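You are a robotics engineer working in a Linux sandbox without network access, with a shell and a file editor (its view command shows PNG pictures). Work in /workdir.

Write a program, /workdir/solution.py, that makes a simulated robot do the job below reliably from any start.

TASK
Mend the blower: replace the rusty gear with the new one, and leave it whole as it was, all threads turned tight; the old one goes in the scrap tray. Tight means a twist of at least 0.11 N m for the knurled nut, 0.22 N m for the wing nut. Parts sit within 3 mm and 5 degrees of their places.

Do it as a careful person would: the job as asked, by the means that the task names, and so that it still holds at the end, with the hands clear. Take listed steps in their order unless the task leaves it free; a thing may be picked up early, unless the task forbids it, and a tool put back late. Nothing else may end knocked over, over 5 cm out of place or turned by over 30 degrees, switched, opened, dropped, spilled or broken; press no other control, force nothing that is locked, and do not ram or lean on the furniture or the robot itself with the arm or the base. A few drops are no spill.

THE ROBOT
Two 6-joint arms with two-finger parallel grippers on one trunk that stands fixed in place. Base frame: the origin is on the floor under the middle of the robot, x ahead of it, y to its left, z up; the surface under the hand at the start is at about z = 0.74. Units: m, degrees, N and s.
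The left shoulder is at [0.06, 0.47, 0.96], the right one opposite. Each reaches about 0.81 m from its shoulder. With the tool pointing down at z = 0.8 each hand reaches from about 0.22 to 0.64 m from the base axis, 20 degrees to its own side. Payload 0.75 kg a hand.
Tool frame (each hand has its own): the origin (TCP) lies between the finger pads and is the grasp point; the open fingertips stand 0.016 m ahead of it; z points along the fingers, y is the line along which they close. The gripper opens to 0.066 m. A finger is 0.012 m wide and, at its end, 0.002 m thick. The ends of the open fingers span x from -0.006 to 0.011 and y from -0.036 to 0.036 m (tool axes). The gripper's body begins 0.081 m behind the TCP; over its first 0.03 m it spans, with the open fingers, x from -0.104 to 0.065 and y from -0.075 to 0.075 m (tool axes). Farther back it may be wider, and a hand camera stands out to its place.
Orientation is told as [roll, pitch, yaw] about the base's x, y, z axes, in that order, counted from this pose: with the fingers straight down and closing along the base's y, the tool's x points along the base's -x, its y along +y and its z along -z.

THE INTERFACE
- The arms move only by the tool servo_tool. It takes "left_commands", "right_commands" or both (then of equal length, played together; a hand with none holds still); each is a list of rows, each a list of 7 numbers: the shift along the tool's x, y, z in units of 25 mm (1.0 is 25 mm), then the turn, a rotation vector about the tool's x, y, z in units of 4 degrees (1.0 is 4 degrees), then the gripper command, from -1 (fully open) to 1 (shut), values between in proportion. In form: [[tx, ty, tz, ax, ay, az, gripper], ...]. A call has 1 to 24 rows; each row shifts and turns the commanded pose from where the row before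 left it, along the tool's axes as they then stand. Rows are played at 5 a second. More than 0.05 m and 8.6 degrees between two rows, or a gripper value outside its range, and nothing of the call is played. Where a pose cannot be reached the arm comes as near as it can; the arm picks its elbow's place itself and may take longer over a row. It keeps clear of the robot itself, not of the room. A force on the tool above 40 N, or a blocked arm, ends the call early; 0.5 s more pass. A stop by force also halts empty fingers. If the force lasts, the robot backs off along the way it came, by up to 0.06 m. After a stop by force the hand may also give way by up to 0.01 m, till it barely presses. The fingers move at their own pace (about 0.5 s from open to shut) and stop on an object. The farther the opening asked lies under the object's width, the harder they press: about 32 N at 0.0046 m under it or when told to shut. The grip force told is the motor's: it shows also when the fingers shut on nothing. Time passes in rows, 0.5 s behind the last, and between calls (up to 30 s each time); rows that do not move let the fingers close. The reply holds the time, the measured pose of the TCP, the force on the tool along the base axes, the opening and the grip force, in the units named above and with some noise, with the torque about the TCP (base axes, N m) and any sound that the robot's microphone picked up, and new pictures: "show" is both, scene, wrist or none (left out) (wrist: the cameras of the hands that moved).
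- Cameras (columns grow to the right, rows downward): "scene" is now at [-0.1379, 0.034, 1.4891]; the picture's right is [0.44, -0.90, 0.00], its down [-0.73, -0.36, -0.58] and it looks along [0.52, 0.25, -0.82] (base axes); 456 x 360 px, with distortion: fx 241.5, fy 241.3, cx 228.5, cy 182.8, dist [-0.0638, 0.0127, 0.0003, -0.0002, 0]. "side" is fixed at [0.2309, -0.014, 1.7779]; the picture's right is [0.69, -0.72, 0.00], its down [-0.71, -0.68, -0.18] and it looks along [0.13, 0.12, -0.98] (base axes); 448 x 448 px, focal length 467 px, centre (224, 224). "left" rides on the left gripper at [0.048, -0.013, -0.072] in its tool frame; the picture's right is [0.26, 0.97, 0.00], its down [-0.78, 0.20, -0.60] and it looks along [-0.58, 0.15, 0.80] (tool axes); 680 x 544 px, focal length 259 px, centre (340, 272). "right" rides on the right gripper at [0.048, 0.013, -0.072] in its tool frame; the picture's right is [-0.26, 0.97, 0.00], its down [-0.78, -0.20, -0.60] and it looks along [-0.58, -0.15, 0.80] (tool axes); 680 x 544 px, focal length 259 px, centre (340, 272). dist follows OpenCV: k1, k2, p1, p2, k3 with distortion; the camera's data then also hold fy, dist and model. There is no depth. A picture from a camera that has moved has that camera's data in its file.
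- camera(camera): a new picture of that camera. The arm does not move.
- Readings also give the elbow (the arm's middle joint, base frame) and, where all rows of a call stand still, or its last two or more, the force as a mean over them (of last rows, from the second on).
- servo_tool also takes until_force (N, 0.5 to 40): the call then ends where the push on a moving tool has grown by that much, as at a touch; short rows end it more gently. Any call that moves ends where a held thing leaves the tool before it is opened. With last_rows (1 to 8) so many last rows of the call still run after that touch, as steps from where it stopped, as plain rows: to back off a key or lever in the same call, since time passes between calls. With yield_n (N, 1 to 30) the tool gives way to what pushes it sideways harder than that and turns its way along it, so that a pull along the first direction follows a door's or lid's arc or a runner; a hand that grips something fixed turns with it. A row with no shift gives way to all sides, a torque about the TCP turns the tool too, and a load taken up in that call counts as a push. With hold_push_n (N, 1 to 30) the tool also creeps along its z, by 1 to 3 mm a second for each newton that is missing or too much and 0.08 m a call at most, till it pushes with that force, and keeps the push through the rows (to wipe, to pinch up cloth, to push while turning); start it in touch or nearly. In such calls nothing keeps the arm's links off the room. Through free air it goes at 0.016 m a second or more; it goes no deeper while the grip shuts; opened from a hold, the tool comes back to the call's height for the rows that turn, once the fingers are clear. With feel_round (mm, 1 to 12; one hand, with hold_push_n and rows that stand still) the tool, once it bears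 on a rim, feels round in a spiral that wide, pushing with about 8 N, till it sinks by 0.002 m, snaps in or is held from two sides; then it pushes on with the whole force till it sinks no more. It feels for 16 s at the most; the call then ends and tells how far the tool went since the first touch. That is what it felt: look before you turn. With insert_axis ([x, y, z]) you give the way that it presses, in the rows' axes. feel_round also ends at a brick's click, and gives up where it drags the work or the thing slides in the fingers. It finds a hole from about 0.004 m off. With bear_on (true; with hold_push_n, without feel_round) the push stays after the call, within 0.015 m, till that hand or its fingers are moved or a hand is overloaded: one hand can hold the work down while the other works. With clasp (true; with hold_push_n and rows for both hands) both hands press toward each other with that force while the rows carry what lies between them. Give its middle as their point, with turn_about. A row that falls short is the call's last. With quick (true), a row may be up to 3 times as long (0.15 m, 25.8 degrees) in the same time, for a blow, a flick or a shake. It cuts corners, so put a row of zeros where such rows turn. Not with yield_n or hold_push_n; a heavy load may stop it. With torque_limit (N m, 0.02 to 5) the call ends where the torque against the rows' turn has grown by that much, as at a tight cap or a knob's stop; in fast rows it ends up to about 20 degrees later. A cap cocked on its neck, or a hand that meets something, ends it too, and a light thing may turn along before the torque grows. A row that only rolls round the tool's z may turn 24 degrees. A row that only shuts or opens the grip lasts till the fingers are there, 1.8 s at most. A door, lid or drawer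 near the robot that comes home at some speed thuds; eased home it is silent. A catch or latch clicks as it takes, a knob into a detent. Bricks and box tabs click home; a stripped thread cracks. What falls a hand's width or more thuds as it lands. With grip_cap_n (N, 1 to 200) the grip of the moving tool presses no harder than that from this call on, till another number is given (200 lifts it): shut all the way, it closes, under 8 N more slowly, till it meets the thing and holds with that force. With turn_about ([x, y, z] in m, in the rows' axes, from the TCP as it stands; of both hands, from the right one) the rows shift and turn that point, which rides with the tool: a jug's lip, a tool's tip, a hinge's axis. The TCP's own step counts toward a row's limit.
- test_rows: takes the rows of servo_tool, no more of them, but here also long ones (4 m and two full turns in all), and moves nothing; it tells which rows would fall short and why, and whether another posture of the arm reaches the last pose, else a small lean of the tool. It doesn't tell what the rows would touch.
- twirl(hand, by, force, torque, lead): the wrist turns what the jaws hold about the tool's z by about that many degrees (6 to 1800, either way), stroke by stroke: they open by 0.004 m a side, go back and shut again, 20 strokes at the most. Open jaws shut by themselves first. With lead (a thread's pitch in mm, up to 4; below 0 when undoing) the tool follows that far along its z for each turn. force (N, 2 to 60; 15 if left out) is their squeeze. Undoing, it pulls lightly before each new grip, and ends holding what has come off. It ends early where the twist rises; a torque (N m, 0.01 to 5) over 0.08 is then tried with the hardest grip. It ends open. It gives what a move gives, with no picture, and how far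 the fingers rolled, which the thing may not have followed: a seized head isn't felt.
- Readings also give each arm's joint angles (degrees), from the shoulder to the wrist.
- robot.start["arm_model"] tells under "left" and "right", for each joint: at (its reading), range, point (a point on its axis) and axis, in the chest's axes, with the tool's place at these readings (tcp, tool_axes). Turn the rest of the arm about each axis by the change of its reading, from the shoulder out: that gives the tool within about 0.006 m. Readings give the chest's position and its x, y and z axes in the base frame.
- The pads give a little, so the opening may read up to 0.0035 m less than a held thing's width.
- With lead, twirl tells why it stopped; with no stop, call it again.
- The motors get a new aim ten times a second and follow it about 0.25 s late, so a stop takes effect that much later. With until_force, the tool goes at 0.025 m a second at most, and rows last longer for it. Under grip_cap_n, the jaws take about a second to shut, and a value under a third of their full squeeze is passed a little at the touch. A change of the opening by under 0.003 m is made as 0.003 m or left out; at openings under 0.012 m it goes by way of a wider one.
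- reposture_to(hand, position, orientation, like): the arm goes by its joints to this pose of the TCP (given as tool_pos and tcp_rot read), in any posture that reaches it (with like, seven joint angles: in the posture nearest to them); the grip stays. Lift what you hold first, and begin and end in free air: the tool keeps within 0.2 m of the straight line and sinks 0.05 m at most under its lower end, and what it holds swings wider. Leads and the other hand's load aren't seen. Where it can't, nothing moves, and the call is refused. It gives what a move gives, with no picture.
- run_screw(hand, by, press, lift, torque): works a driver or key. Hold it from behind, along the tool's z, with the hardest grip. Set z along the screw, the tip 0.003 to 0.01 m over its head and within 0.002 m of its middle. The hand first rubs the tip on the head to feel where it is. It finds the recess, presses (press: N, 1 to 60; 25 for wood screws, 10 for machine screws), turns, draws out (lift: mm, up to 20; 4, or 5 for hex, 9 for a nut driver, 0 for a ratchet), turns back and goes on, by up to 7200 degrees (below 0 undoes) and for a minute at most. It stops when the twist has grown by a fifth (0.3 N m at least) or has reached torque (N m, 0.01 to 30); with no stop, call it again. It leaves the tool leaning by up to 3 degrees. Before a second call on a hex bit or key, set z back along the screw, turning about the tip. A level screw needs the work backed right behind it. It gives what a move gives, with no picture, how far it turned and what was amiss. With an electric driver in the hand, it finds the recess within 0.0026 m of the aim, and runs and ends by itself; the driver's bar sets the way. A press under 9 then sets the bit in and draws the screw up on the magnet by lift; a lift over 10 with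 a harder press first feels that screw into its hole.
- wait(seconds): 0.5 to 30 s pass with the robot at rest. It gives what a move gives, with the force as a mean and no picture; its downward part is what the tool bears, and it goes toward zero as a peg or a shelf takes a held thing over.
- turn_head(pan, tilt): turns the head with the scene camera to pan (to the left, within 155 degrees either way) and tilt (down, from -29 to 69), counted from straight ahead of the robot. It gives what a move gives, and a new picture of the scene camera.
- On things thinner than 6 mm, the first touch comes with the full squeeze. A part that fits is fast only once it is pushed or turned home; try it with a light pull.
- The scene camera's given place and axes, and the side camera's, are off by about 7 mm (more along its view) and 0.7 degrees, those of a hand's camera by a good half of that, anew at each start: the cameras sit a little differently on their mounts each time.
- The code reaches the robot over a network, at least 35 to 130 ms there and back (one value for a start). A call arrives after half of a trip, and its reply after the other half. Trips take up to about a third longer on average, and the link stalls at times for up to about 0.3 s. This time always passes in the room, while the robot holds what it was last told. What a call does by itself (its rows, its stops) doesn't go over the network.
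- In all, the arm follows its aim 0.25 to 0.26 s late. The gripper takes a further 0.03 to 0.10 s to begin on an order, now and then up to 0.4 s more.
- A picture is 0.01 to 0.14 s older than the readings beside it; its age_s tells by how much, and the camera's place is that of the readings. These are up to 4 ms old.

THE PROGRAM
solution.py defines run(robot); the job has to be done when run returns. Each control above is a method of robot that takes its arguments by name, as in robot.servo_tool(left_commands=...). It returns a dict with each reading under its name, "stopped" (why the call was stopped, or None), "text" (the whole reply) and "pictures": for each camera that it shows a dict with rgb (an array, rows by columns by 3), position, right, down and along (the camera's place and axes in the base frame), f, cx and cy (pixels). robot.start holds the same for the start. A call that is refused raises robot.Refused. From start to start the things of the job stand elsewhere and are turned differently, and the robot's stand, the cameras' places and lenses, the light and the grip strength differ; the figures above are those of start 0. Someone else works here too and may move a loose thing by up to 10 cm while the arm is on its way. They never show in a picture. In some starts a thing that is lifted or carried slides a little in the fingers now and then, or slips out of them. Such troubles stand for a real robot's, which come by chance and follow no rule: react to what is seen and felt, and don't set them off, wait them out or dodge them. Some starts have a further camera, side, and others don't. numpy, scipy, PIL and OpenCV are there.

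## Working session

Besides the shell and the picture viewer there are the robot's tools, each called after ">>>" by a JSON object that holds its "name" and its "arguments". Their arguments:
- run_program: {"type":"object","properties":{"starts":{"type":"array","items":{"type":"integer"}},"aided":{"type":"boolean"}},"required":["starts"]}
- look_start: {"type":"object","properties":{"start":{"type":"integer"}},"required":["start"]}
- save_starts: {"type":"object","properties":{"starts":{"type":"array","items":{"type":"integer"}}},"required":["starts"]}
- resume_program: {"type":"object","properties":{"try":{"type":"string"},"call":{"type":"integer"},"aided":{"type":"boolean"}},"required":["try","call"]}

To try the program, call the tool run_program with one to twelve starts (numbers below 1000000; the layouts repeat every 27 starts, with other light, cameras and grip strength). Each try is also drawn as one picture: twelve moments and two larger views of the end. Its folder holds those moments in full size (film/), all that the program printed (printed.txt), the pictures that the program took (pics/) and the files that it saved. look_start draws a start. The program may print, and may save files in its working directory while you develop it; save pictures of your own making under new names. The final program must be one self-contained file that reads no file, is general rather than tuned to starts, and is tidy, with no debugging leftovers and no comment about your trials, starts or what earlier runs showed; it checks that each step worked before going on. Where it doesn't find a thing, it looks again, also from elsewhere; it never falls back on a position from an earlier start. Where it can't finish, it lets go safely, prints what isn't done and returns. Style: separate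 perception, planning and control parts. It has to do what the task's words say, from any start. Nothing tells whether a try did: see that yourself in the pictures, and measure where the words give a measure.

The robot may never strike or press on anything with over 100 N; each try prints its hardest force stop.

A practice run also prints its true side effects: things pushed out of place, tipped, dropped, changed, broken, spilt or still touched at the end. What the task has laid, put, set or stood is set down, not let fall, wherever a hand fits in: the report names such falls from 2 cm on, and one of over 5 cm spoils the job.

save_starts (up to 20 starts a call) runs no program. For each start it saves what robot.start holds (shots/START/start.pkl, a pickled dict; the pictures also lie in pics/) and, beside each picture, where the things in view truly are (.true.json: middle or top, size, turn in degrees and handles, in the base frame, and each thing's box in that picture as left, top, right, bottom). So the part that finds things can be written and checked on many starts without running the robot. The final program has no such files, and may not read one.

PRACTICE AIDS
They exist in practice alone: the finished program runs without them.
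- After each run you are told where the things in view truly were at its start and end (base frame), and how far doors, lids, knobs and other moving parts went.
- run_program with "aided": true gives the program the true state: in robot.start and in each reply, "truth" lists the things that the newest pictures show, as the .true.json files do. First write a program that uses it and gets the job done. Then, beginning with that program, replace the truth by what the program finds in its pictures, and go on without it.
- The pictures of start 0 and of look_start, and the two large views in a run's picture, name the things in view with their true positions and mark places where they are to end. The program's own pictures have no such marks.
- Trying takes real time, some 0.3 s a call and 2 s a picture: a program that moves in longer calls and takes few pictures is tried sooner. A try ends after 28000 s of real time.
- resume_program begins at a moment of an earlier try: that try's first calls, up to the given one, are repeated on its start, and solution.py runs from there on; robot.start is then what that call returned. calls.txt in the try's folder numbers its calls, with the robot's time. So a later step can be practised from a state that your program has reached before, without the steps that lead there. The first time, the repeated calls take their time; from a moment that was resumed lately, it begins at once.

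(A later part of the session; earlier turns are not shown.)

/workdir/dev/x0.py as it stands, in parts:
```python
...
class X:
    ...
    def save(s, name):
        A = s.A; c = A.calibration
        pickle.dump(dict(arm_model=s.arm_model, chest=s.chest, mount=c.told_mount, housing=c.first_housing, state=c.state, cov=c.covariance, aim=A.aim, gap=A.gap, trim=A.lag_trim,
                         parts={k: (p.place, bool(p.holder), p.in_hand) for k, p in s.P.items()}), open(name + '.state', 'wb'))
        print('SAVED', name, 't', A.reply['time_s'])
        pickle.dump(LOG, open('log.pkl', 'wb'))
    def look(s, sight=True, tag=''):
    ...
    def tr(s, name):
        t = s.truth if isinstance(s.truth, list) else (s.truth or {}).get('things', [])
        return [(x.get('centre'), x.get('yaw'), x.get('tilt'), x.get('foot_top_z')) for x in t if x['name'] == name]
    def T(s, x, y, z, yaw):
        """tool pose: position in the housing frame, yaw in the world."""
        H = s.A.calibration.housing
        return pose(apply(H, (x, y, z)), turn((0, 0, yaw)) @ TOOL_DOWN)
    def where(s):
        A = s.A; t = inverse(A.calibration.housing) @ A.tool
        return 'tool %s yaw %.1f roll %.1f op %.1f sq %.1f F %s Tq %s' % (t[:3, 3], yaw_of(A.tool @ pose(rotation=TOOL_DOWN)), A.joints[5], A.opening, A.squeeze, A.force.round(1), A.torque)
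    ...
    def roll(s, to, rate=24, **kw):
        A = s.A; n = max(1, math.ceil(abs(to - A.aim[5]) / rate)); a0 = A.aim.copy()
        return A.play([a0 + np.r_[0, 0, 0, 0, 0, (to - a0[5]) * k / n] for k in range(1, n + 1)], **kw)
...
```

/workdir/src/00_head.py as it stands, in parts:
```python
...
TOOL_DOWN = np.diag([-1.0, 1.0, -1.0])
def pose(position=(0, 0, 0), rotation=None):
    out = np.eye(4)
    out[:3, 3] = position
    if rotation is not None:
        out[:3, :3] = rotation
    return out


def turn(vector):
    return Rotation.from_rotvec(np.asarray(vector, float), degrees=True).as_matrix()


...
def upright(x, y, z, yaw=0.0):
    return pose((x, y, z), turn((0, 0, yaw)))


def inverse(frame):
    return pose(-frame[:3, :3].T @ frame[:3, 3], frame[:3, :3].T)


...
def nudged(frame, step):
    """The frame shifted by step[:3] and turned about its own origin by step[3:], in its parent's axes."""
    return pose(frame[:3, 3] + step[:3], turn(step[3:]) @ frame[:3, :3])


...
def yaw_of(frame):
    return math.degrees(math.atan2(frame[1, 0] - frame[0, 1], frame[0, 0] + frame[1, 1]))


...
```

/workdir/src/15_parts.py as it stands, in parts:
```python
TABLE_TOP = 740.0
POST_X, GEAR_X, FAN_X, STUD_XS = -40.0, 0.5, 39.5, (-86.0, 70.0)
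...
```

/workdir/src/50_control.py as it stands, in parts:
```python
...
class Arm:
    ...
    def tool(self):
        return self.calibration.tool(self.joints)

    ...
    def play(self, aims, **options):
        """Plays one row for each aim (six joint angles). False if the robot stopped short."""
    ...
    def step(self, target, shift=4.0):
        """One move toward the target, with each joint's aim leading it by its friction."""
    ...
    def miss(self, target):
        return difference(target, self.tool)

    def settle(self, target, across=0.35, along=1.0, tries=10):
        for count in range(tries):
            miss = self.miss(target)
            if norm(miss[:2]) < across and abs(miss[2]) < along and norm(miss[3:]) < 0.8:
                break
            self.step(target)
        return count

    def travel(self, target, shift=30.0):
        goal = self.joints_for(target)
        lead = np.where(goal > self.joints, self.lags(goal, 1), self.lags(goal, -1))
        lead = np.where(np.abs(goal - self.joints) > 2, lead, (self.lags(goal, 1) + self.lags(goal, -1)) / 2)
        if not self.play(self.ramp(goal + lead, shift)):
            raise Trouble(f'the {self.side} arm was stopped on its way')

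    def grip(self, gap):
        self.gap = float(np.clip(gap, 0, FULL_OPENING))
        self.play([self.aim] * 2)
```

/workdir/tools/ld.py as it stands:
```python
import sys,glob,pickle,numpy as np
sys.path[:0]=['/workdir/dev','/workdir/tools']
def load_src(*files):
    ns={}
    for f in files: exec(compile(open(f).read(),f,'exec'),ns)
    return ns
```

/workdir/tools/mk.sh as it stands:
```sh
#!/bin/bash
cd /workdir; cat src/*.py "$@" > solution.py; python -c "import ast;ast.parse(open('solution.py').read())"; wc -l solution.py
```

>>> {"name": "resume_program", "arguments": {"try": "runs/011_start4", "call": 49, "aided": true}}

```text
start 4: the program ran to its end; ended at 169 s after 108 calls; force stops 0; side effects: fb knob is still touched; picture: runs/013_start4/film.png
truly, at the start (base frame, m): blower housing middle [0.404, 0.052, 0.81], turned -86.0 degrees; new gear middle [0.505, 0.27, 0.757], turned -135.0 degrees; crank wheel middle [0.399, 0.112, 0.836], turned -86.0 degrees; gear bridge middle [0.402, 0.08, 0.83], turned -86.0 degrees; crank middle [0.361, 0.11, 0.886], turned -176.0 degrees; knurled nut middle [0.399, 0.112, 0.879], turned -86.0 degrees; wing nut middle [0.396, 0.158, 0.846], turned -86.0 degrees; wing nut middle [0.407, 0.003, 0.846], turned -86.0 degrees; rusty gear middle [0.402, 0.072, 0.808], turned -86.0 degrees; tray top [0.409, -0.175, 0.744], turned -80.0 degrees; scrap tray middle [0.409, -0.175, 0.754], turned -80.0 degrees
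truly, at the end (base frame, m): blower housing middle [0.403, 0.053, 0.81], turned -86.0 degrees; new gear middle [0.505, 0.27, 0.757], turned -135.0 degrees; crank wheel middle [0.399, 0.113, 0.836], turned -86.0 degrees; gear bridge middle [0.401, 0.081, 0.83], turned -86.0 degrees; crank middle [0.36, 0.111, 0.884], turned -176.0 degrees; knurled nut middle [0.399, 0.115, 0.895], turned -64.0 degrees; wing nut middle [0.396, 0.159, 0.846], turned -86.0 degrees; wing nut middle [0.407, 0.003, 0.846], turned -86.0 degrees; rusty gear middle [0.402, 0.072, 0.808], turned -86.0 degrees; tray top [0.409, -0.175, 0.744], turned -80.0 degrees; blower leaflet middle [0.673, 0.203, 0.873], turned -95.0 degrees; scrap tray middle [0.409, -0.175, 0.754], turned -80.0 degrees
 154.65] yaw 146.9 roll -167.5 op 28.7 sq 33.1 F [-2.4  3.1  3.4] Tq [-0.05  0.02 -0.02]
  view 5  sup 0.90 len 791 [-0.75  0.41  0.13 -0.13  0.41 -0.47]
tool [-40.36  -0.44 155.71] yaw 124.7 roll 170.6 op 28.7 sq 32.9 F [ 0.6 -0.3  7.8] Tq [0.16 0.11 0.01] [([0.399, 0.113, 0.884], 4.0, 0, [0.875, 0.892])] ["left joints allow a turn about the tool's z of: [340.0, 0.0]"]
pull tool [-40.5   -1.27 155.88] yaw 125.4 roll 171.3 op 29.0 sq 33.2 F [  8.1  -8.9 -20.1] Tq [-0.01 -0.06 -0.07]
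  view 6  sup 0.92 len 716 [-0.18  0.63  0.23 -0.   -0.33  0.34]
tool [-40.52  -0.11 155.59] yaw 147.4 roll -167.4 op 29.0 sq 33.1 F [-1.3  1.1  3. ] Tq [0.04 0.   0.04]
  view 7  sup 0.90 len 798 [-0.25  0.25  0.12 -0.05  0.2  -0.13]
tool [-40.43  -0.25 156.56] yaw 124.9 roll 170.5 op 28.7 sq 32.7 F [-5.8  6.7  2.6] Tq [-0.16  0.02 -0.09] [([0.399, 0.113, 0.885], -18.0, 0, [0.876, 0.893])] ["left joints allow a turn about the tool's z of: [340.0, 0.0]"]
pull tool [-40.85  -1.17 158.05] yaw 125.5 roll 171.1 op 29.0 sq 32.6 F [ -1.8   0.  -21.8] Tq [-0.18 -0.3  -0.06]
  view 8  sup 0.93 len 694 [-0.52  0.31 -0.01 -0.02 -0.05  0.02]
tool [-39.79   0.08 158.21] yaw 147.0 roll -167.6 op 28.7 sq 33.2 F [-8.3 10.3  0.8] Tq [-0.28 -0.07 -0.03]
  view 9  sup 0.91 len 809 [-0.43  0.17 -0.12 -0.05  0.29 -0.31]
tool [-39.78  -0.08 159.02] yaw 124.6 roll 170.4 op 28.7 sq 33.2 F [-4.3  5.8  2.5] Tq [-0.07  0.34 -0.01] [([0.399, 0.113, 0.886], -42.0, 0, [0.877, 0.894])] ["left joints allow a turn about the tool's z of: [340.0, 0.0]"]
pull tool [-39.8   -0.63 159.67] yaw 125.3 roll 171.2 op 29.0 sq 33.2 F [  1.9  -2.3 -19.8] Tq [-0.03 -0.14 -0.08]
  view 10  sup 0.90 len 766 [-0.14  0.41  0.47 -0.03 -0.19  0.18]
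tool [-38.83   1.89 161.56] yaw 147.1 roll -168.0 op 28.7 sq 33.0 F [-10.    7.5   0.5] Tq [-0.26 -0.15 -0.04]
  view 11  sup 0.91 len 778 [-0.01  0.1   0.   -0.05  0.27 -0.21]
tool [-38.86   1.24 162.14] yaw 124.9 roll 170.2 op 28.7 sq 33.1 F [-5.9  4.4  3.1] Tq [0.05 0.18 0.02] [([0.399, 0.113, 0.887], -65.0, 0, [0.878, 0.896])] ["left joints allow a turn about the tool's z of: [340.0, 0.0]"]
pull tool [-40.61   1.49 169.33] yaw 125.7 roll 171.0 op 28.7 sq 33.1 F [ 0.2 -0.5 -6.7] Tq [-0.15 -0.22 -0.05]
  view 12  sup 0.93 len 771 [-0.18 -0.02 -0.27  0.04 -0.08  0.09]
[([0.399, 0.115, 0.895], -64.0, 0, [0.886, 0.903])] [([0.36, 0.111, 0.884], -176.0, 6, [0.85, 0.919])] [([0.399, 0.113, 0.836], -86.0, 0, [0.802, 0.87])] [([0.403, 0.053, 0.81], -86.0, 0, [0.74, 0.88])]
SAVED d t 168.5
```

```bash
cd /workdir && head -40 runs/013_start4/printed.txt; tail -2 runs/013_start4/calls.txt
```

```text
  view 0  sup 0.93 len 739 [ 0.3   0.23  0.02 -0.06  0.1   0.11]
tool [-39.58   1.15 152.72] yaw 147.5 roll -166.9 op 28.7 sq 32.9 F [-0.7  1.   3.2] Tq [-0.21  0.16 -0.02]
  view 1  sup 0.89 len 755 [-1.08  0.29 -0.4  -0.04  0.27 -0.3 ]
tool [-39.09   0.59 153.26] yaw 124.5 roll 170.4 op 28.7 sq 33.3 F [-1.4  1.4  4.6] Tq [-0.01  0.   -0.02] [([0.399, 0.112, 0.881], 50.0, 0, [0.873, 0.89])] ["left joints allow a turn about the tool's z of: [340.0, 0.0]"]
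pull tool [-38.92   0.07 153.06] yaw 125.5 roll 171.4 op 28.7 sq 33.0 F [  2.4  -4.1 -22.2] Tq [-0.22 -0.3  -0.11]
  view 2  sup 0.95 len 741 [-0.68  0.63 -0.02  0.04 -0.42  0.36]
tool [-39.85   0.53 152.93] yaw 147.6 roll -167.2 op 29.0 sq 33.0 F [-0.3  1.6  0.3] Tq [-0.06 -0.18 -0.01]
  view 3  sup 0.88 len 761 [-0.39  0.29  0.03 -0.05  0.18 -0.11]
tool [-39.78   0.3  153.83] yaw 125.0 roll 170.7 op 28.7 sq 32.7 F [-0.1 -0.1  2.2] Tq [ 0.06  0.02 -0.01] [([0.399, 0.112, 0.882], 27.0, 0, [0.874, 0.891])] ["left joints allow a turn about the tool's z of: [340.0, 0.0]"]
pull tool [-40.3  -0.4 153.7] yaw 125.7 roll 171.5 op 28.7 sq 33.1 F [ -0.5  -0.2 -28.6] Tq [-0.14 -0.58 -0.09]
  view 4  sup 0.91 len 696 [-0.62  0.3   0.21 -0.12  0.25 -0.3 ]
tool [-40.47  -0.26 154.65] yaw 146.9 roll -167.5 op 28.7 sq 33.1 F [-2.4  3.1  3.4] Tq [-0.05  0.02 -0.02]
  view 5  sup 0.90 len 791 [-0.75  0.41  0.13 -0.13  0.41 -0.47]
tool [-40.36  -0.44 155.71] yaw 124.7 roll 170.6 op 28.7 sq 32.9 F [ 0.6 -0.3  7.8] Tq [0.16 0.11 0.01] [([0.399, 0.113, 0.884], 4.0, 0, [0.875, 0.892])] ["left joints allow a turn about the tool's z of: [340.0, 0.0]"]
pull tool [-40.5   -1.27 155.88] yaw 125.4 roll 171.3 op 29.0 sq 33.2 F [  8.1  -8.9 -20.1] Tq [-0.01 -0.06 -0.07]
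  view 6  sup 0.92 len 716 [-0.18  0.63  0.23 -0.   -0.33  0.34]
tool [-40.52  -0.11 155.59] yaw 147.4 roll -167.4 op 29.0 sq 33.1 F [-1.3  1.1  3. ] Tq [0.04 0.   0.04]
  view 7  sup 0.90 len 798 [-0.25  0.25  0.12 -0.05  0.2  -0.13]
tool [-40.43  -0.25 156.56] yaw 124.9 roll 170.5 op 28.7 sq 32.7 F [-5.8  6.7  2.6] Tq [-0.16  0.02 -0.09] [([0.399, 0.113, 0.885], -18.0, 0, [0.876, 0.893])] ["left joints allow a turn about the tool's z of: [340.0, 0.0]"]
pull tool [-40.85  -1.17 158.05] yaw 125.5 roll 171.1 op 29.0 sq 32.6 F [ -1.8   0.  -21.8] Tq [-0.18 -0.3  -0.06]
  view 8  sup 0.93 len 694 [-0.52  0.31 -0.01 -0.02 -0.05  0.02]
tool [-39.79   0.08 158.21] yaw 147.0 roll -167.6 op 28.7 sq 33.2 F [-8.3 10.3  0.8] Tq [-0.28 -0.07 -0.03]
  view 9  sup 0.91 len 809 [-0.43  0.17 -0.12 -0.05  0.29 -0.31]
tool [-39.78  -0.08 159.02] yaw 124.6 roll 170.4 op 28.7 sq 33.2 F [-4.3  5.8  2.5] Tq [-0.07  0.34 -0.01] [([0.399, 0.113, 0.886], -42.0, 0, [0.877, 0.894])] ["left joints allow a turn about the tool's z of: [340.0, 0.0]"]
pull tool [-39.8   -0.63 159.67] yaw 125.3 roll 171.2 op 29.0 sq 33.2 F [  1.9  -2.3 -19.8] Tq [-0.03 -0.14 -0.08]
  view 10  sup 0.90 len 766 [-0.14  0.41  0.47 -0.03 -0.19  0.18]
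tool [-38.83   1.89 161.56] yaw 147.1 roll -168.0 op 28.7 sq 33.0 F [-10.    7.5   0.5] Tq [-0.26 -0.15 -0.04]
  view 11  sup 0.91 len 778 [-0.01  0.1   0.   -0.05  0.27 -0.21]
tool [-38.86   1.24 162.14] yaw 124.9 roll 170.2 op 28.7 sq 33.1 F [-5.9  4.4  3.1] Tq [0.05 0.18 0.02] [([0.399, 0.113, 0.887], -65.0, 0, [0.878, 0.896])] ["left joints allow a turn about the tool's z of: [340.0, 0.0]"]
pull tool [-40.61   1.49 169.33] yaw 125.7 roll 171.0 op 28.7 sq 33.1 F [ 0.2 -0.5 -6.7] Tq [-0.15 -0.22 -0.05]
  view 12  sup 0.93 len 771 [-0.18 -0.02 -0.27  0.04 -0.08  0.09]
[([0.399, 0.115, 0.895], -64.0, 0, [0.886, 0.903])] [([0.36, 0.111, 0.884], -176.0, 6, [0.85, 0.919])] [([0.399, 0.113, 0.836], -86.0, 0, [0.802, 0.87])] [([0.403, 0.053, 0.81], -86.0, 0, [0.74, 0.88])]
SAVED d t 168.5
156 168.5 s servo_tool
157 168.6 s camera
```

```bash
cd /workdir && cat >> dev/x0.py <<'EOF'
    def W(s, x, y, z, yaw):
        return pose((x, y, z), turn((0, 0, yaw)) @ TOOL_DOWN)
    def take(s, k):
        A = s.A; p = s.P[k]; p.holder = A; p.in_hand = inverse(A.tool) @ A.calibration.housing @ p.place
    def drop(s, k, gap=66):
        A = s.A; p = s.P[k]; p.holder = None; p.place = inverse(A.calibration.housing) @ A.tool @ p.in_hand; A.grip(gap)
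    def up(s, dz):
        s.A.travel(nudged(s.A.tool, np.r_[0, 0, dz, 0, 0, 0]), 8)
    def lower(s, T, step=3, show=False):
        A = s.A; a = A.tool; n = max(1, int((a[2, 3] - T[2, 3]) / step + .5))
        for k in range(1, n + 1):
            t = T.copy(); t[2, 3] = a[2, 3] + (T[2, 3] - a[2, 3]) * k / n
            A.step(t)
            if show: print('   low', x_fmt(A.miss(t)[:3]), s.where())
            if A.force[2] > 11: return True
        return False
    def park(s, k, x, y, yaw, foot=0.0, gap=66):
        A = s.A; p = s.P[k]; h = A.tool[2, 3] - (A.tool @ p.in_hand)[2, 3] + foot
        A.travel(s.W(x, y, A.tool[2, 3], yaw)); T = s.W(x, y, TABLE_TOP + h + 15, yaw); A.travel(T, 15); A.settle(T); s.look(False, 'held ' + k)
        s.lower(s.W(x, y, TABLE_TOP + h - 8, yaw)); print('parked', k, 'z err %.1f' % (A.tool[2, 3] - TABLE_TOP - h), A.force)
        s.drop(k, gap); s.up(40); A.grip(66); s.look(False, 'parked ' + k); print(s.tr(p.name))
        A.travel(s.W(x + 10, y, A.tool[2, 3] - 10, yaw + 70)); s.look(False, 'parked ' + k)
        A.travel(s.W(x, y, 980, yaw))
def x_fmt(v): return np.round(v, 1)
EOF
cat > dev/x2.py <<'EOF'

def run(robot):
    x = X(robot, '/workdir/runs/013_start4/d.state'); A = x.A
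    x.P['knurl'].place = upright(POST_X - 0.5, 1.5, 146); x.take('knurl')
    x.look(tag='held')
    x.up(15); x.look(tag='held'); x.roll(60); x.look(tag='held'); x.roll(-30); x.look(tag='held')
    x.up(50)
    x.park('knurl', 330, 250, -30)
    for dx, dy, z, yaw in ((0, 0, 200, -30), (0, 0, 160, 4), (0, 30, 190, 100), (0, -40, 205, -86), (20, -30, 210, -120), (0, -50, 220, 0)):
        A.travel(x.T(POST_X + dx, dy, z + 10, yaw)); x.look(tag='crank')
    x.save('e')
EOF
tools/mk.sh dev/x0.py dev/x2.py
```

```text
970 solution.py
```

>>> {"name": "resume_program", "arguments": {"try": "runs/013_start4", "call": 157, "aided": true}}

```text
start 4: the program ran to its end; ended at 227 s after 50 calls; force stops 0; side effects: none; picture: runs/014_start4/film.png
truly, at the start (base frame, m): blower housing middle [0.404, 0.052, 0.81], turned -86.0 degrees; new gear middle [0.505, 0.27, 0.757], turned -135.0 degrees; crank wheel middle [0.399, 0.112, 0.836], turned -86.0 degrees; gear bridge middle [0.402, 0.08, 0.83], turned -86.0 degrees; crank middle [0.361, 0.11, 0.886], turned -176.0 degrees; knurled nut middle [0.399, 0.112, 0.879], turned -86.0 degrees; wing nut middle [0.396, 0.158, 0.846], turned -86.0 degrees; wing nut middle [0.407, 0.003, 0.846], turned -86.0 degrees; rusty gear middle [0.402, 0.072, 0.808], turned -86.0 degrees; tray top [0.409, -0.175, 0.744], turned -80.0 degrees; scrap tray middle [0.409, -0.175, 0.754], turned -80.0 degrees
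truly, at the end (base frame, m): blower housing middle [0.403, 0.053, 0.81], turned -86.0 degrees; new gear middle [0.505, 0.27, 0.757], turned -135.0 degrees; crank wheel middle [0.399, 0.113, 0.836], turned -86.0 degrees; gear bridge middle [0.401, 0.081, 0.83], turned -86.0 degrees; crank middle [0.36, 0.111, 0.884], turned -176.0 degrees; knurled nut middle [0.33, 0.258, 0.748], turned 141.0 degrees; wing nut middle [0.396, 0.159, 0.846], turned -86.0 degrees; wing nut middle [0.407, 0.003, 0.846], turned -86.0 degrees; rusty gear middle [0.402, 0.072, 0.808], turned -86.0 degrees; tray top [0.409, -0.175, 0.744], turned -80.0 degrees; blower leaflet middle [0.673, 0.203, 0.873], turned -95.0 degrees; scrap tray middle [0.409, -0.175, 0.754], turned -80.0 degrees
  view 0 held sup 0.94 len 781 [ 0.25  0.03  0.36 -0.03 -0.04  0.08]
  view 1 held sup 0.95 len 794 [ 0.28 -0.02  0.12 -0.   -0.    0.06]
  view 2 held sup 0.92 len 530 [-0.06 -0.39 -0.09 -0.03 -0.22  0.26]
  view 3 held sup 0.92 len 844 [-0.13 -0.19  0.08  0.   -0.1   0.28]
parked knurl z err 1.1 [-10.4   6.9  16.6]
[([0.33, 0.258, 0.748], 141.0, 0, [0.74, 0.757])]
  view 7 crank sup 0.94 len 966 [-0.59 -0.38  0.11  0.07  0.09 -0.21]
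  view 8 crank sup 0.91 len 718 [ 0.38  0.74  0.27 -0.04  0.13 -0.12]
  view 9 crank sup 0.94 len 885 [ 0.33  0.04 -0.55  0.03  0.01  0.03]
  view 10 crank sup 0.90 len 916 [-0.57 -0.46  0.26  0.05 -0.02 -0.05]
  view 11 crank sup 0.90 len 955 [-0.29  0.09  0.57 -0.02 -0.05  0.05]
  view 12 crank sup 0.88 len 1043 [ 0.11 -0.35 -0.06  0.03  0.06 -0.03]
SAVED e t 226.5
```

```bash
cd /workdir && tail -1 runs/014_start4/calls.txt; python tools/show.py runs/014_start4 0 1 3 5 7 8 9 10 11 raw knurl crank cols=3 sc=560
```

```text
207 226.6 s camera
```

View /workdir/out/a.png

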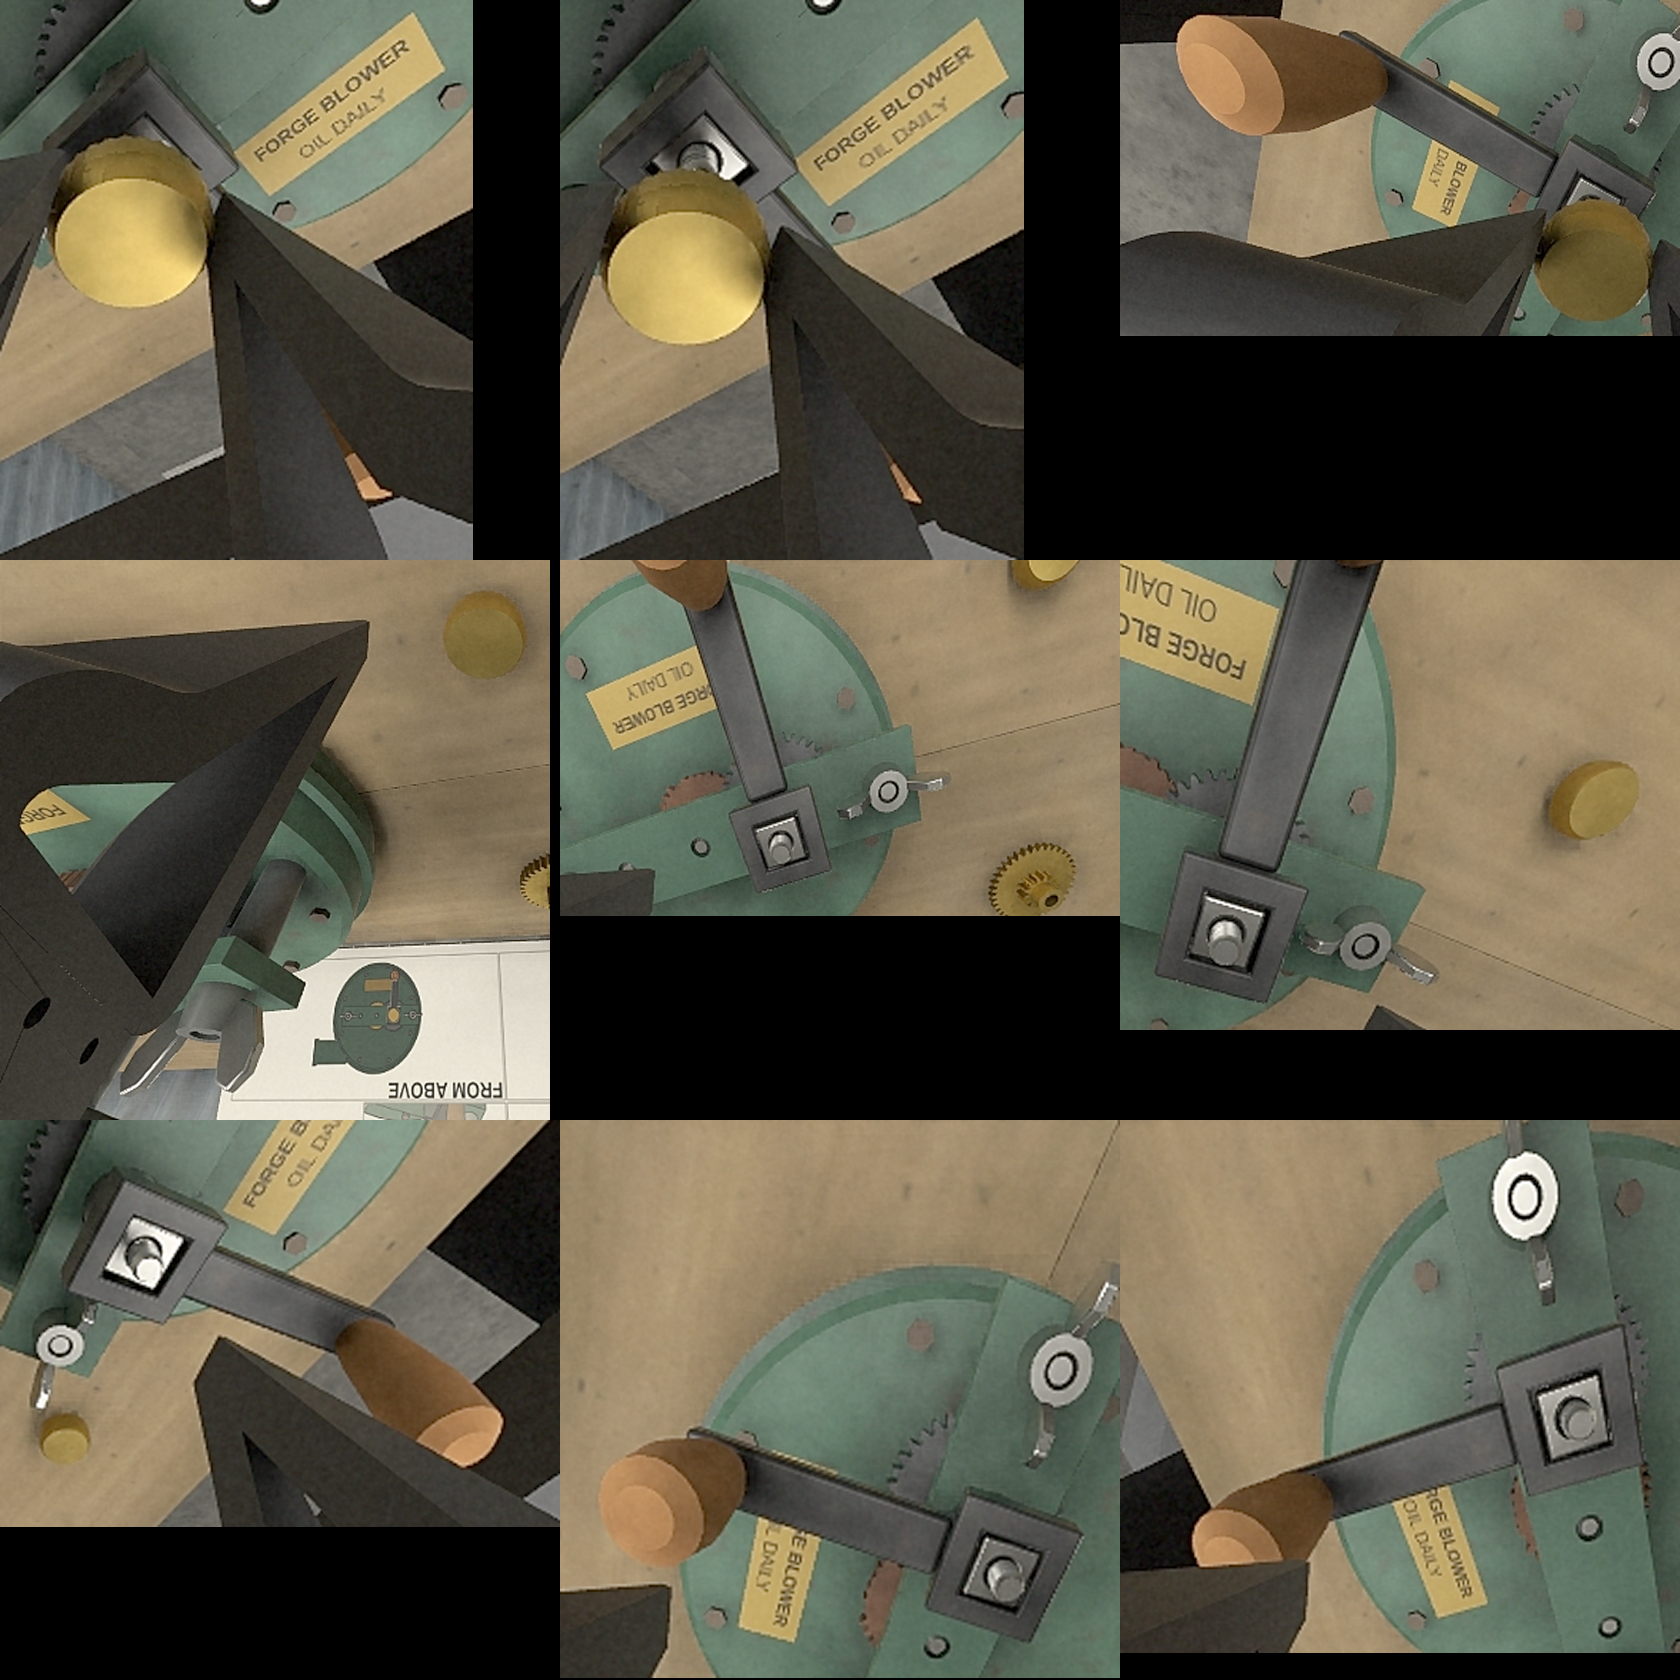

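```bash
cd /workdir && cat > dev/x2.py <<'EOF'

def run(robot):
    x = X(robot, '/workdir/runs/014_start4/e.state'); A = x.A
    H = A.calibration.housing; hy = yaw_of(H); print(H[:3, 3], hy)
    A.travel(x.T(POST_X, -34, 230, 0)); x.roll(-60); x.roll(-130)
    A.grip(34)
    T = x.T(POST_X, -34, 190, hy - 90); A.travel(T); x.look()
    T = x.T(POST_X, -34, 155, hy - 90); A.travel(T, 10); A.settle(T); x.look()
    for z in (134, 122):
        T = x.T(POST_X, -34, z, hy - 90); x.lower(T); A.settle(T); A.grip(0); print(x.where()); x.look(); print(x.tr('crank'))
        if z == 134: A.grip(34)
    x.take('crank'); x.save('f')
    for k in range(5):
        T = nudged(T, np.r_[0, 0, 5, 0, 0, 0]); A.step(T); print(x.where())
    x.look(tag='held'); print(x.tr('crank'), x.tr('crank wheel'))
    x.up(15); x.look(tag='held'); x.up(50)
    x.park('crank', 300, 400, -120, gap=40)
    x.roll(0)
    for dx, dy, z, yaw in ((0, 0, 190, -30), (0, 0, 170, 4), (0, 30, 180, 90), (-40, 0, 150, 4), (-46, 0, 160, -86), (110, 0, 150, 4)):
        A.travel(x.T(POST_X + dx, dy, z + 10, yaw)); x.look(tag='nocrank')
    x.save('g')
EOF
tools/mk.sh dev/x0.py dev/x2.py
```

```text
980 solution.py
```

>>> {"name": "resume_program", "arguments": {"try": "runs/014_start4", "call": 207, "aided": true}}

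```text
start 4: the program ran to its end; ended at 328 s after 100 calls; force stops 0; side effects: none; picture: runs/015_start4/film.png
truly, at the start (base frame, m): blower housing middle [0.404, 0.052, 0.81], turned -86.0 degrees; new gear middle [0.505, 0.27, 0.757], turned -135.0 degrees; crank wheel middle [0.399, 0.112, 0.836], turned -86.0 degrees; gear bridge middle [0.402, 0.08, 0.83], turned -86.0 degrees; crank middle [0.361, 0.11, 0.886], turned -176.0 degrees; knurled nut middle [0.399, 0.112, 0.879], turned -86.0 degrees; wing nut middle [0.396, 0.158, 0.846], turned -86.0 degrees; wing nut middle [0.407, 0.003, 0.846], turned -86.0 degrees; rusty gear middle [0.402, 0.072, 0.808], turned -86.0 degrees; tray top [0.409, -0.175, 0.744], turned -80.0 degrees; scrap tray middle [0.409, -0.175, 0.754], turned -80.0 degrees
truly, at the end (base frame, m): blower housing middle [0.403, 0.053, 0.81], turned -86.0 degrees; new gear middle [0.505, 0.27, 0.757], turned -135.0 degrees; crank wheel middle [0.399, 0.113, 0.836], turned -85.0 degrees; gear bridge middle [0.401, 0.081, 0.83], turned -86.0 degrees; crank middle [0.289, 0.404, 0.769], turned -117.0 degrees; knurled nut middle [0.33, 0.258, 0.748], turned 141.0 degrees; wing nut middle [0.396, 0.159, 0.846], turned -86.0 degrees; wing nut middle [0.407, 0.003, 0.846], turned -86.0 degrees; rusty gear middle [0.402, 0.072, 0.808], turned -86.0 degrees; tray top [0.409, -0.175, 0.744], turned -80.0 degrees; scrap tray middle [0.409, -0.175, 0.754], turned -80.0 degrees; blower leaflet middle [0.673, 0.203, 0.873], turned -95.0 degrees
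[400.87  59.06 740.08] -86.59374897154764
  view 0  sup 0.91 len 703 [-0.4  -0.16  0.13 -0.01  0.01 -0.13]
  view 1  sup 0.91 len 602 [-0.35 -0.06 -0.43  0.03  0.   -0.02]
tool [-40.24 -33.46 134.47] yaw -176.0 roll -127.7 op 15.4 sq 32.9 F [-0.7  2.   3.2] Tq [-0.25 -0.13  0.02]
  view 2  sup 0.89 len 479 [ 0.01 -0.25 -0.26  0.03  0.05 -0.01]
[([0.36, 0.11, 0.884], -175.0, 6, [0.85, 0.919])]
tool [-39.64 -33.4  123.76] yaw -175.7 roll -127.5 op 15.4 sq 33.0 F [-1.6  0.   5. ] Tq [ 0.   -0.15  0.02]
  view 3  sup 0.94 len 424 [-0.16 -0.35 -0.05  0.04  0.03 -0.03]
[([0.36, 0.11, 0.884], -175.0, 6, [0.85, 0.919])]
SAVED f t 272.0
tool [-40.3  -33.57 127.71] yaw -175.9 roll -127.6 op 15.4 sq 33.1 F [ 0.5 -0.9 -7.7] Tq [-0.14 -0.16 -0.03]
tool [-39.68 -33.23 133.42] yaw -175.7 roll -127.5 op 15.4 sq 32.9 F [ 8.  -9.9 -5.7] Tq [-0.17 -0.13  0.01]
tool [-40.7  -34.44 139.17] yaw -175.9 roll -127.7 op 15.4 sq 33.0 F [ 0.1 -0.1 -7.8] Tq [-0.15 -0.13  0.03]
tool [-39.45 -33.36 144.44] yaw -176.0 roll -127.7 op 15.4 sq 32.7 F [ 0.2 -0.2 -8.8] Tq [-0.12 -0.09 -0.01]
tool [-40.47 -33.98 149.53] yaw -175.9 roll -127.6 op 15.4 sq 32.7 F [ 0.8  0.6 -9.2] Tq [-0.21 -0.15  0.01]
  view 4 held sup 0.89 len 523 [-0.04  0.24  0.24 -0.04  0.02 -0.01]
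[([0.359, 0.111, 0.91], -175.0, 6, [0.875, 0.945])] [([0.399, 0.113, 0.836], -85.0, 0, [0.802, 0.869])]
  view 5 held sup 0.91 len 566 [-0.13  0.09 -0.22  0.   -0.    0.01]
parked crank z err 10.3 [-7.7  0.6 13.6]
[([0.288, 0.406, 0.769], -120.0, 0, [0.74, 0.798])]
  view 9 nocrank sup 0.95 len 1136 [-0.81  0.29  0.15 -0.06 -0.06 -0.06]
  view 10 nocrank sup 0.92 len 789 [ 0.4   0.15  0.07  0.03  0.15 -0.14]
  view 11 nocrank sup 0.90 len 966 [-0.09 -0.31 -0.83  0.08  0.08 -0.1 ]
  view 12 nocrank sup 0.93 len 566 [ 0.04  0.63  0.37 -0.07 -0.05  0.03]
  view 13 nocrank sup 0.88 len 1034 [ 0.54  0.37  0.1  -0.06  0.05 -0.01]
  view 14 nocrank sup 0.03 len 40 [-1.86 -0.45  0.14  0.06 -0.18 -0.09]
SAVED g t 327.6
```

```bash
cd /workdir && tail -1 runs/015_start4/calls.txt; python tools/show.py runs/015_start4 1 3 4 5 7 8 9 11 12 raw box=0,0,680,420 cols=3 sc=640
```

```text
307 327.7 s camera
```

View /workdir/out/a.png

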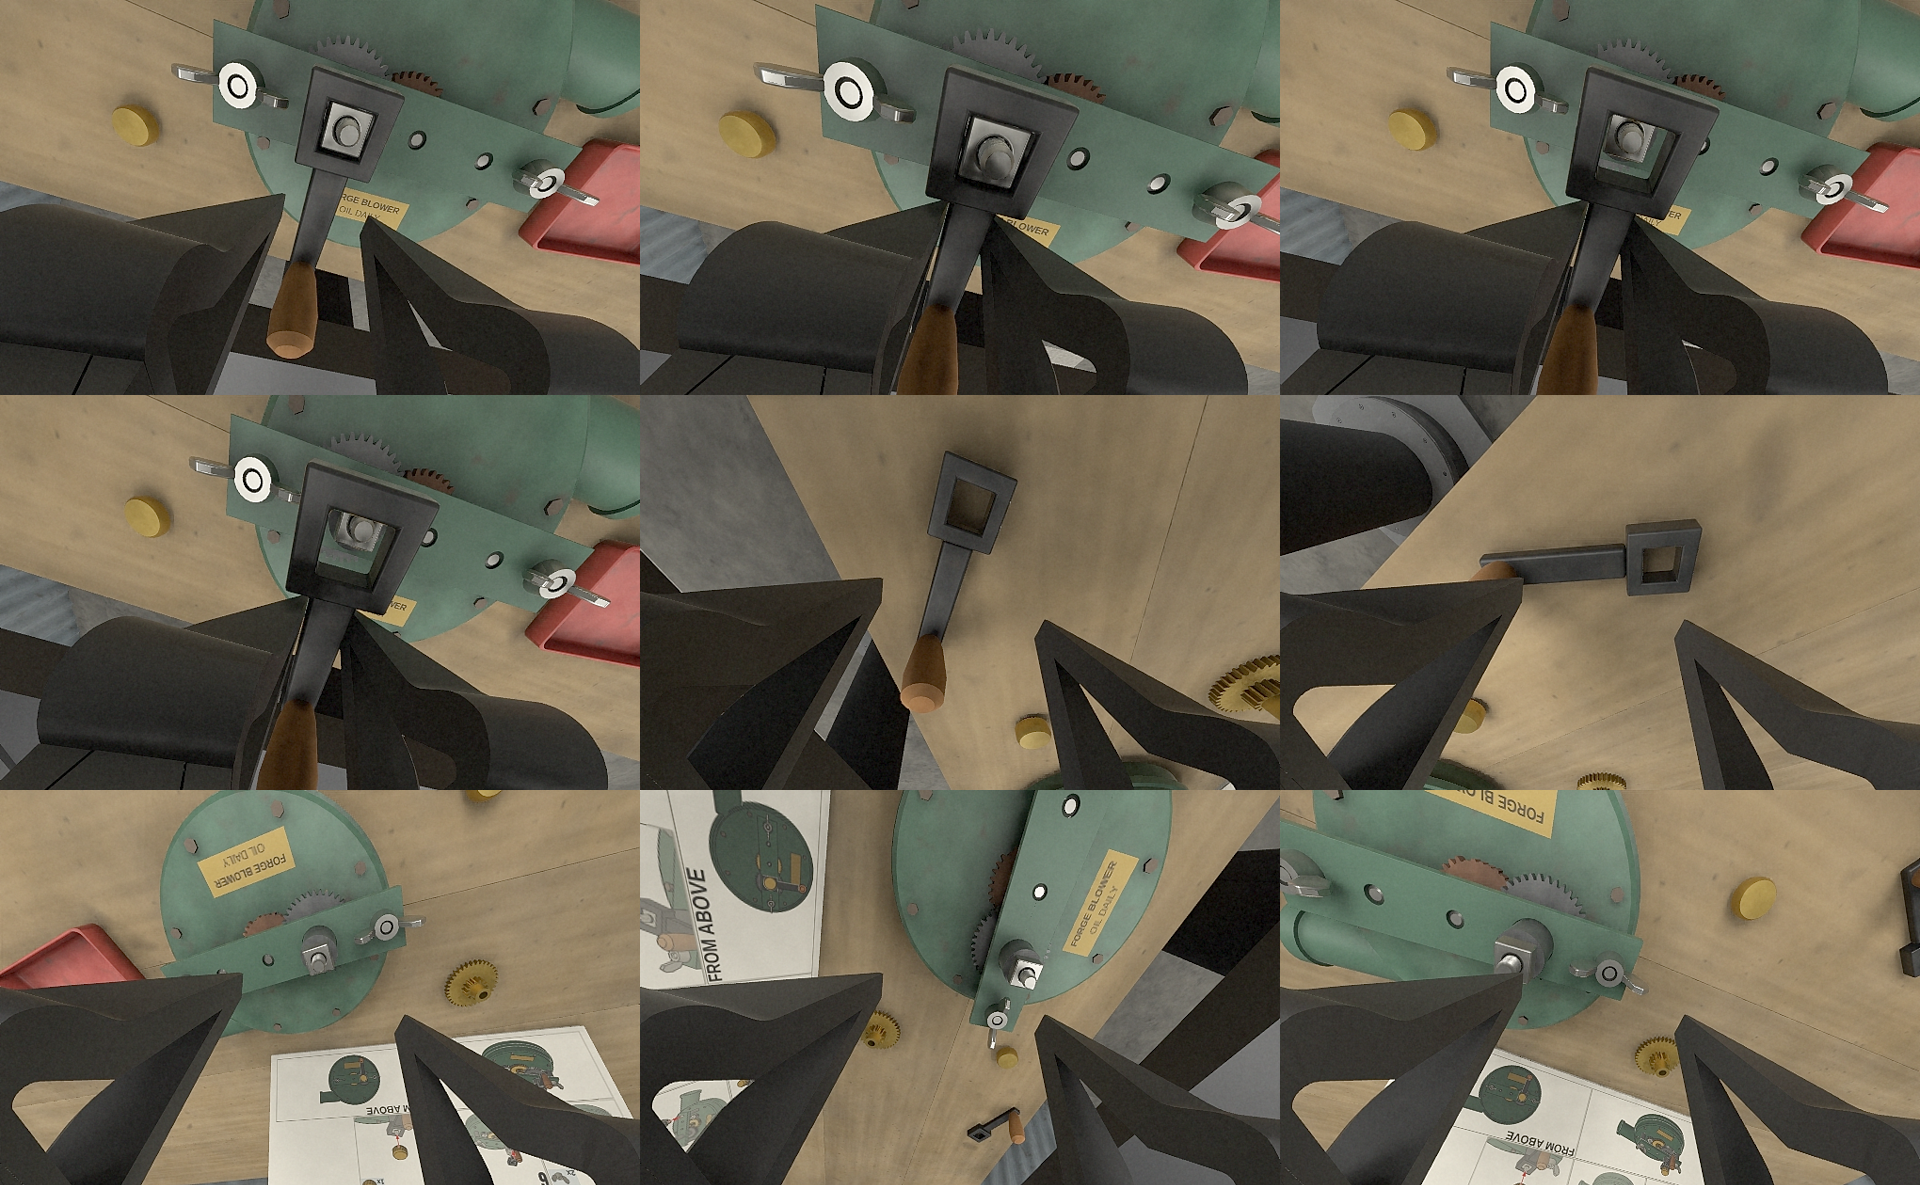

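```bash
cd /workdir && cat > dev/x2.py <<'EOF'

def run(robot):
    x = X(robot, '/workdir/runs/015_start4/g.state'); A = x.A
    print(x.where())
    def wn(k): return [t for t in x.tr('wing nut') if (t[0][1] > 0.08) == (k == 0)]
    for i, key in enumerate(('wing0', 'wing1')):
        sx = STUD_XS[i]; hy = yaw_of(A.calibration.housing)
        A.travel(x.T(sx, 0, 200, hy)); x.look(); A.grip(32)
        for k in range(16):
            z = 112 + 0.6 * k
            T = x.T(sx, 0, z + 28, hy); A.travel(T, 10); 
            if k == 0: A.settle(T); x.look()
            T = x.T(sx, 0, z, hy); x.lower(T, 10); A.settle(T, 0.6, 1.0, 4); A.grip(0); 
            if k == 0:
                x.look(); print(x.where(), wn(i))
                for j in range(3): x.roll(A.aim[5] + 4); print('  ', A.torque, A.joints[5])
                x.roll(A.aim[5] + 168)
            else: x.roll(A.aim[5] + 180)
            x.look(k % 3 == 0); print(k, x.where(), wn(i))
            if k >= 5:
                T0 = A.tool; aim = A.aim.copy()
                A.step(nudged(T0, np.r_[0, 0, 2, 0, 0, 0]), 4); print('   pull %.1f' % (A.tool[2, 3] - T0[2, 3]), A.force)
                if A.tool[2, 3] - T0[2, 3] > 1.5 and A.force[2] > -12: break
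                A.play([aim])
            A.grip(32); x.up(28); x.roll(A.aim[5] - 180)
        x.P[key].place = upright(sx, 0, 94 + 0.6 * k + 2); x.take(key); x.look(tag='held'); x.up(15); x.look(tag='held'); print(wn(i)); x.save('h%d' % i)
        x.up(80); x.roll(A.aim[5] - 90)
        x.park(key, 420, 300 + 70 * i, -40, gap=40)
    x.save('i')
EOF
tools/mk.sh dev/x0.py dev/x2.py
```

```text
988 solution.py
```

>>> {"name": "resume_program", "arguments": {"try": "runs/015_start4", "call": 307, "aided": true}}

```text
start 4: the program crashed; ended at 605 s after 238 calls; force stops 0; side effects: none; picture: runs/016_start4/film.png
truly, at the start (base frame, m): blower housing middle [0.404, 0.052, 0.81], turned -86.0 degrees; new gear middle [0.505, 0.27, 0.757], turned -135.0 degrees; crank wheel middle [0.399, 0.112, 0.836], turned -86.0 degrees; gear bridge middle [0.402, 0.08, 0.83], turned -86.0 degrees; crank middle [0.361, 0.11, 0.886], turned -176.0 degrees; knurled nut middle [0.399, 0.112, 0.879], turned -86.0 degrees; wing nut middle [0.396, 0.158, 0.846], turned -86.0 degrees; wing nut middle [0.407, 0.003, 0.846], turned -86.0 degrees; rusty gear middle [0.402, 0.072, 0.808], turned -86.0 degrees; tray top [0.409, -0.175, 0.744], turned -80.0 degrees; scrap tray middle [0.409, -0.175, 0.754], turned -80.0 degrees
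truly, at the end (base frame, m): blower housing middle [0.404, 0.053, 0.81], turned -86.0 degrees; new gear middle [0.505, 0.27, 0.757], turned -135.0 degrees; crank wheel middle [0.399, 0.113, 0.836], turned -85.0 degrees; gear bridge middle [0.402, 0.081, 0.83], turned -86.0 degrees; crank middle [0.289, 0.404, 0.769], turned -117.0 degrees; knurled nut middle [0.33, 0.258, 0.748], turned 141.0 degrees; wing nut middle [0.412, 0.312, 0.752], turned 152.0 degrees; wing nut middle [0.407, 0.003, 0.846], turned -86.0 degrees; rusty gear middle [0.402, 0.072, 0.808], turned -86.0 degrees; tray top [0.409, -0.175, 0.744], turned -80.0 degrees; scrap tray middle [0.409, -0.175, 0.754], turned -80.0 degrees; blower leaflet middle [0.673, 0.203, 0.873], turned -95.0 degrees
6   0.5  119.25] yaw 94.0 roll 136.2 op 15.7 sq 33.4 F [-10.5   8.8   8.7] Tq [ 0.03  0.09 -0.06] [([0.396, 0.159, 0.849], 94.0, 0, [0.837, 0.861])]
5 tool [-84.96  -0.29 118.01] yaw 94.0 roll 136.2 op 16.4 sq 33.3 F [ 5.7 -6.4 -1.4] Tq [0.13 0.18 0.  ] [([0.396, 0.159, 0.85], -85.0, 0, [0.838, 0.862])]
   pull 0.1 [ 6.9 -4.6 -4.3]
  view 9  sup 0.94 len 772 [ 0.31 -0.23 -0.05  0.07 -0.11  0.11]
6 tool [-85.73   0.   117.21] yaw 93.9 roll 136.1 op 17.1 sq 33.3 F [ 2.7 -4.2 -1.1] Tq [-0.11 -0.11 -0.07] [([0.396, 0.159, 0.85], 95.0, 0, [0.838, 0.862])]
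   pull 0.1 [ 1.7 -1.  -6.1]
7 tool [-86.65   0.26 117.71] yaw 93.7 roll 135.8 op 17.1 sq 33.5 F [-6.2  5.6  3.9] Tq [-0.18 -0.09 -0.11] [([0.396, 0.159, 0.851], -85.0, 0, [0.839, 0.863])]
   pull -0.2 [ -0.3   1.4 -11.7]
8 tool [-86.27   0.4  119.31] yaw 94.1 roll 136.3 op 16.4 sq 33.0 F [ 0.8 -0.9 -0.4] Tq [ 0.07  0.05 -0.09] [([0.396, 0.159, 0.852], 95.0, 0, [0.84, 0.864])]
   pull 0.1 [ 1.3 -0.5 -8.8]
  view 12  sup 0.94 len 753 [-0.15 -0.04  0.2   0.02 -0.11  0.07]
9 tool [-87.4    0.13 121.33] yaw 94.2 roll 136.5 op 16.1 sq 33.3 F [ 2.8 -0.5  2.1] Tq [-0.1  -0.07 -0.13] [([0.396, 0.159, 0.852], -83.0, 0, [0.84, 0.864])]
   pull 2.8 [ -3.5   4.7 -12.6]
10 tool [-87.46   0.48 121.17] yaw 93.8 roll 135.9 op 16.4 sq 33.0 F [ 0.3  0.3 -0.2] Tq [-0.03 -0.07 -0.11] [([0.396, 0.159, 0.853], 99.0, 0, [0.841, 0.865])]
   pull 3.2 [ -4.7   4.1 -12.6]
11 tool [-88.36   1.05 122.68] yaw 94.1 roll 135.9 op 16.1 sq 32.2 F [-6.3  8.  11.9] Tq [-0.12  0.01 -0.16] [([0.396, 0.158, 0.853], -75.0, 0, [0.841, 0.865])]
   pull 7.4 [ 0.1  0.2 -6.6]
  view 15 held sup 0.95 len 807 [ 0.49  0.17 -0.25  0.04 -0.13  0.2 ]
  view 16 held sup 0.96 len 788 [ 0.04  0.14 -0.02  0.02 -0.03  0.07]
[([0.401, 0.155, 0.87], -73.0, 1, [0.858, 0.883])]
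SAVED h0 t 564.4
parked wing0 z err -4.0 [-2.1  1.4  2.8]
[([0.412, 0.312, 0.752], 152.0, 0, [0.74, 0.764]), ([0.407, 0.003, 0.846], -86.0, 0, [0.834, 0.858])]
Traceback (most recent call last):
  File "solution.py", line 967, in run
    A.travel(x.T(sx, 0, 200, hy)); x.look(); A.grip(32)
    ~~~~~~~~^^^^^^^^^^^^^^^^^^^^^
  File "solution.py", line 857, in travel
    raise Trouble(f'the {self.side} arm was stopped on its way')
<run_path>.Trouble: the left arm was stopped on its way
```

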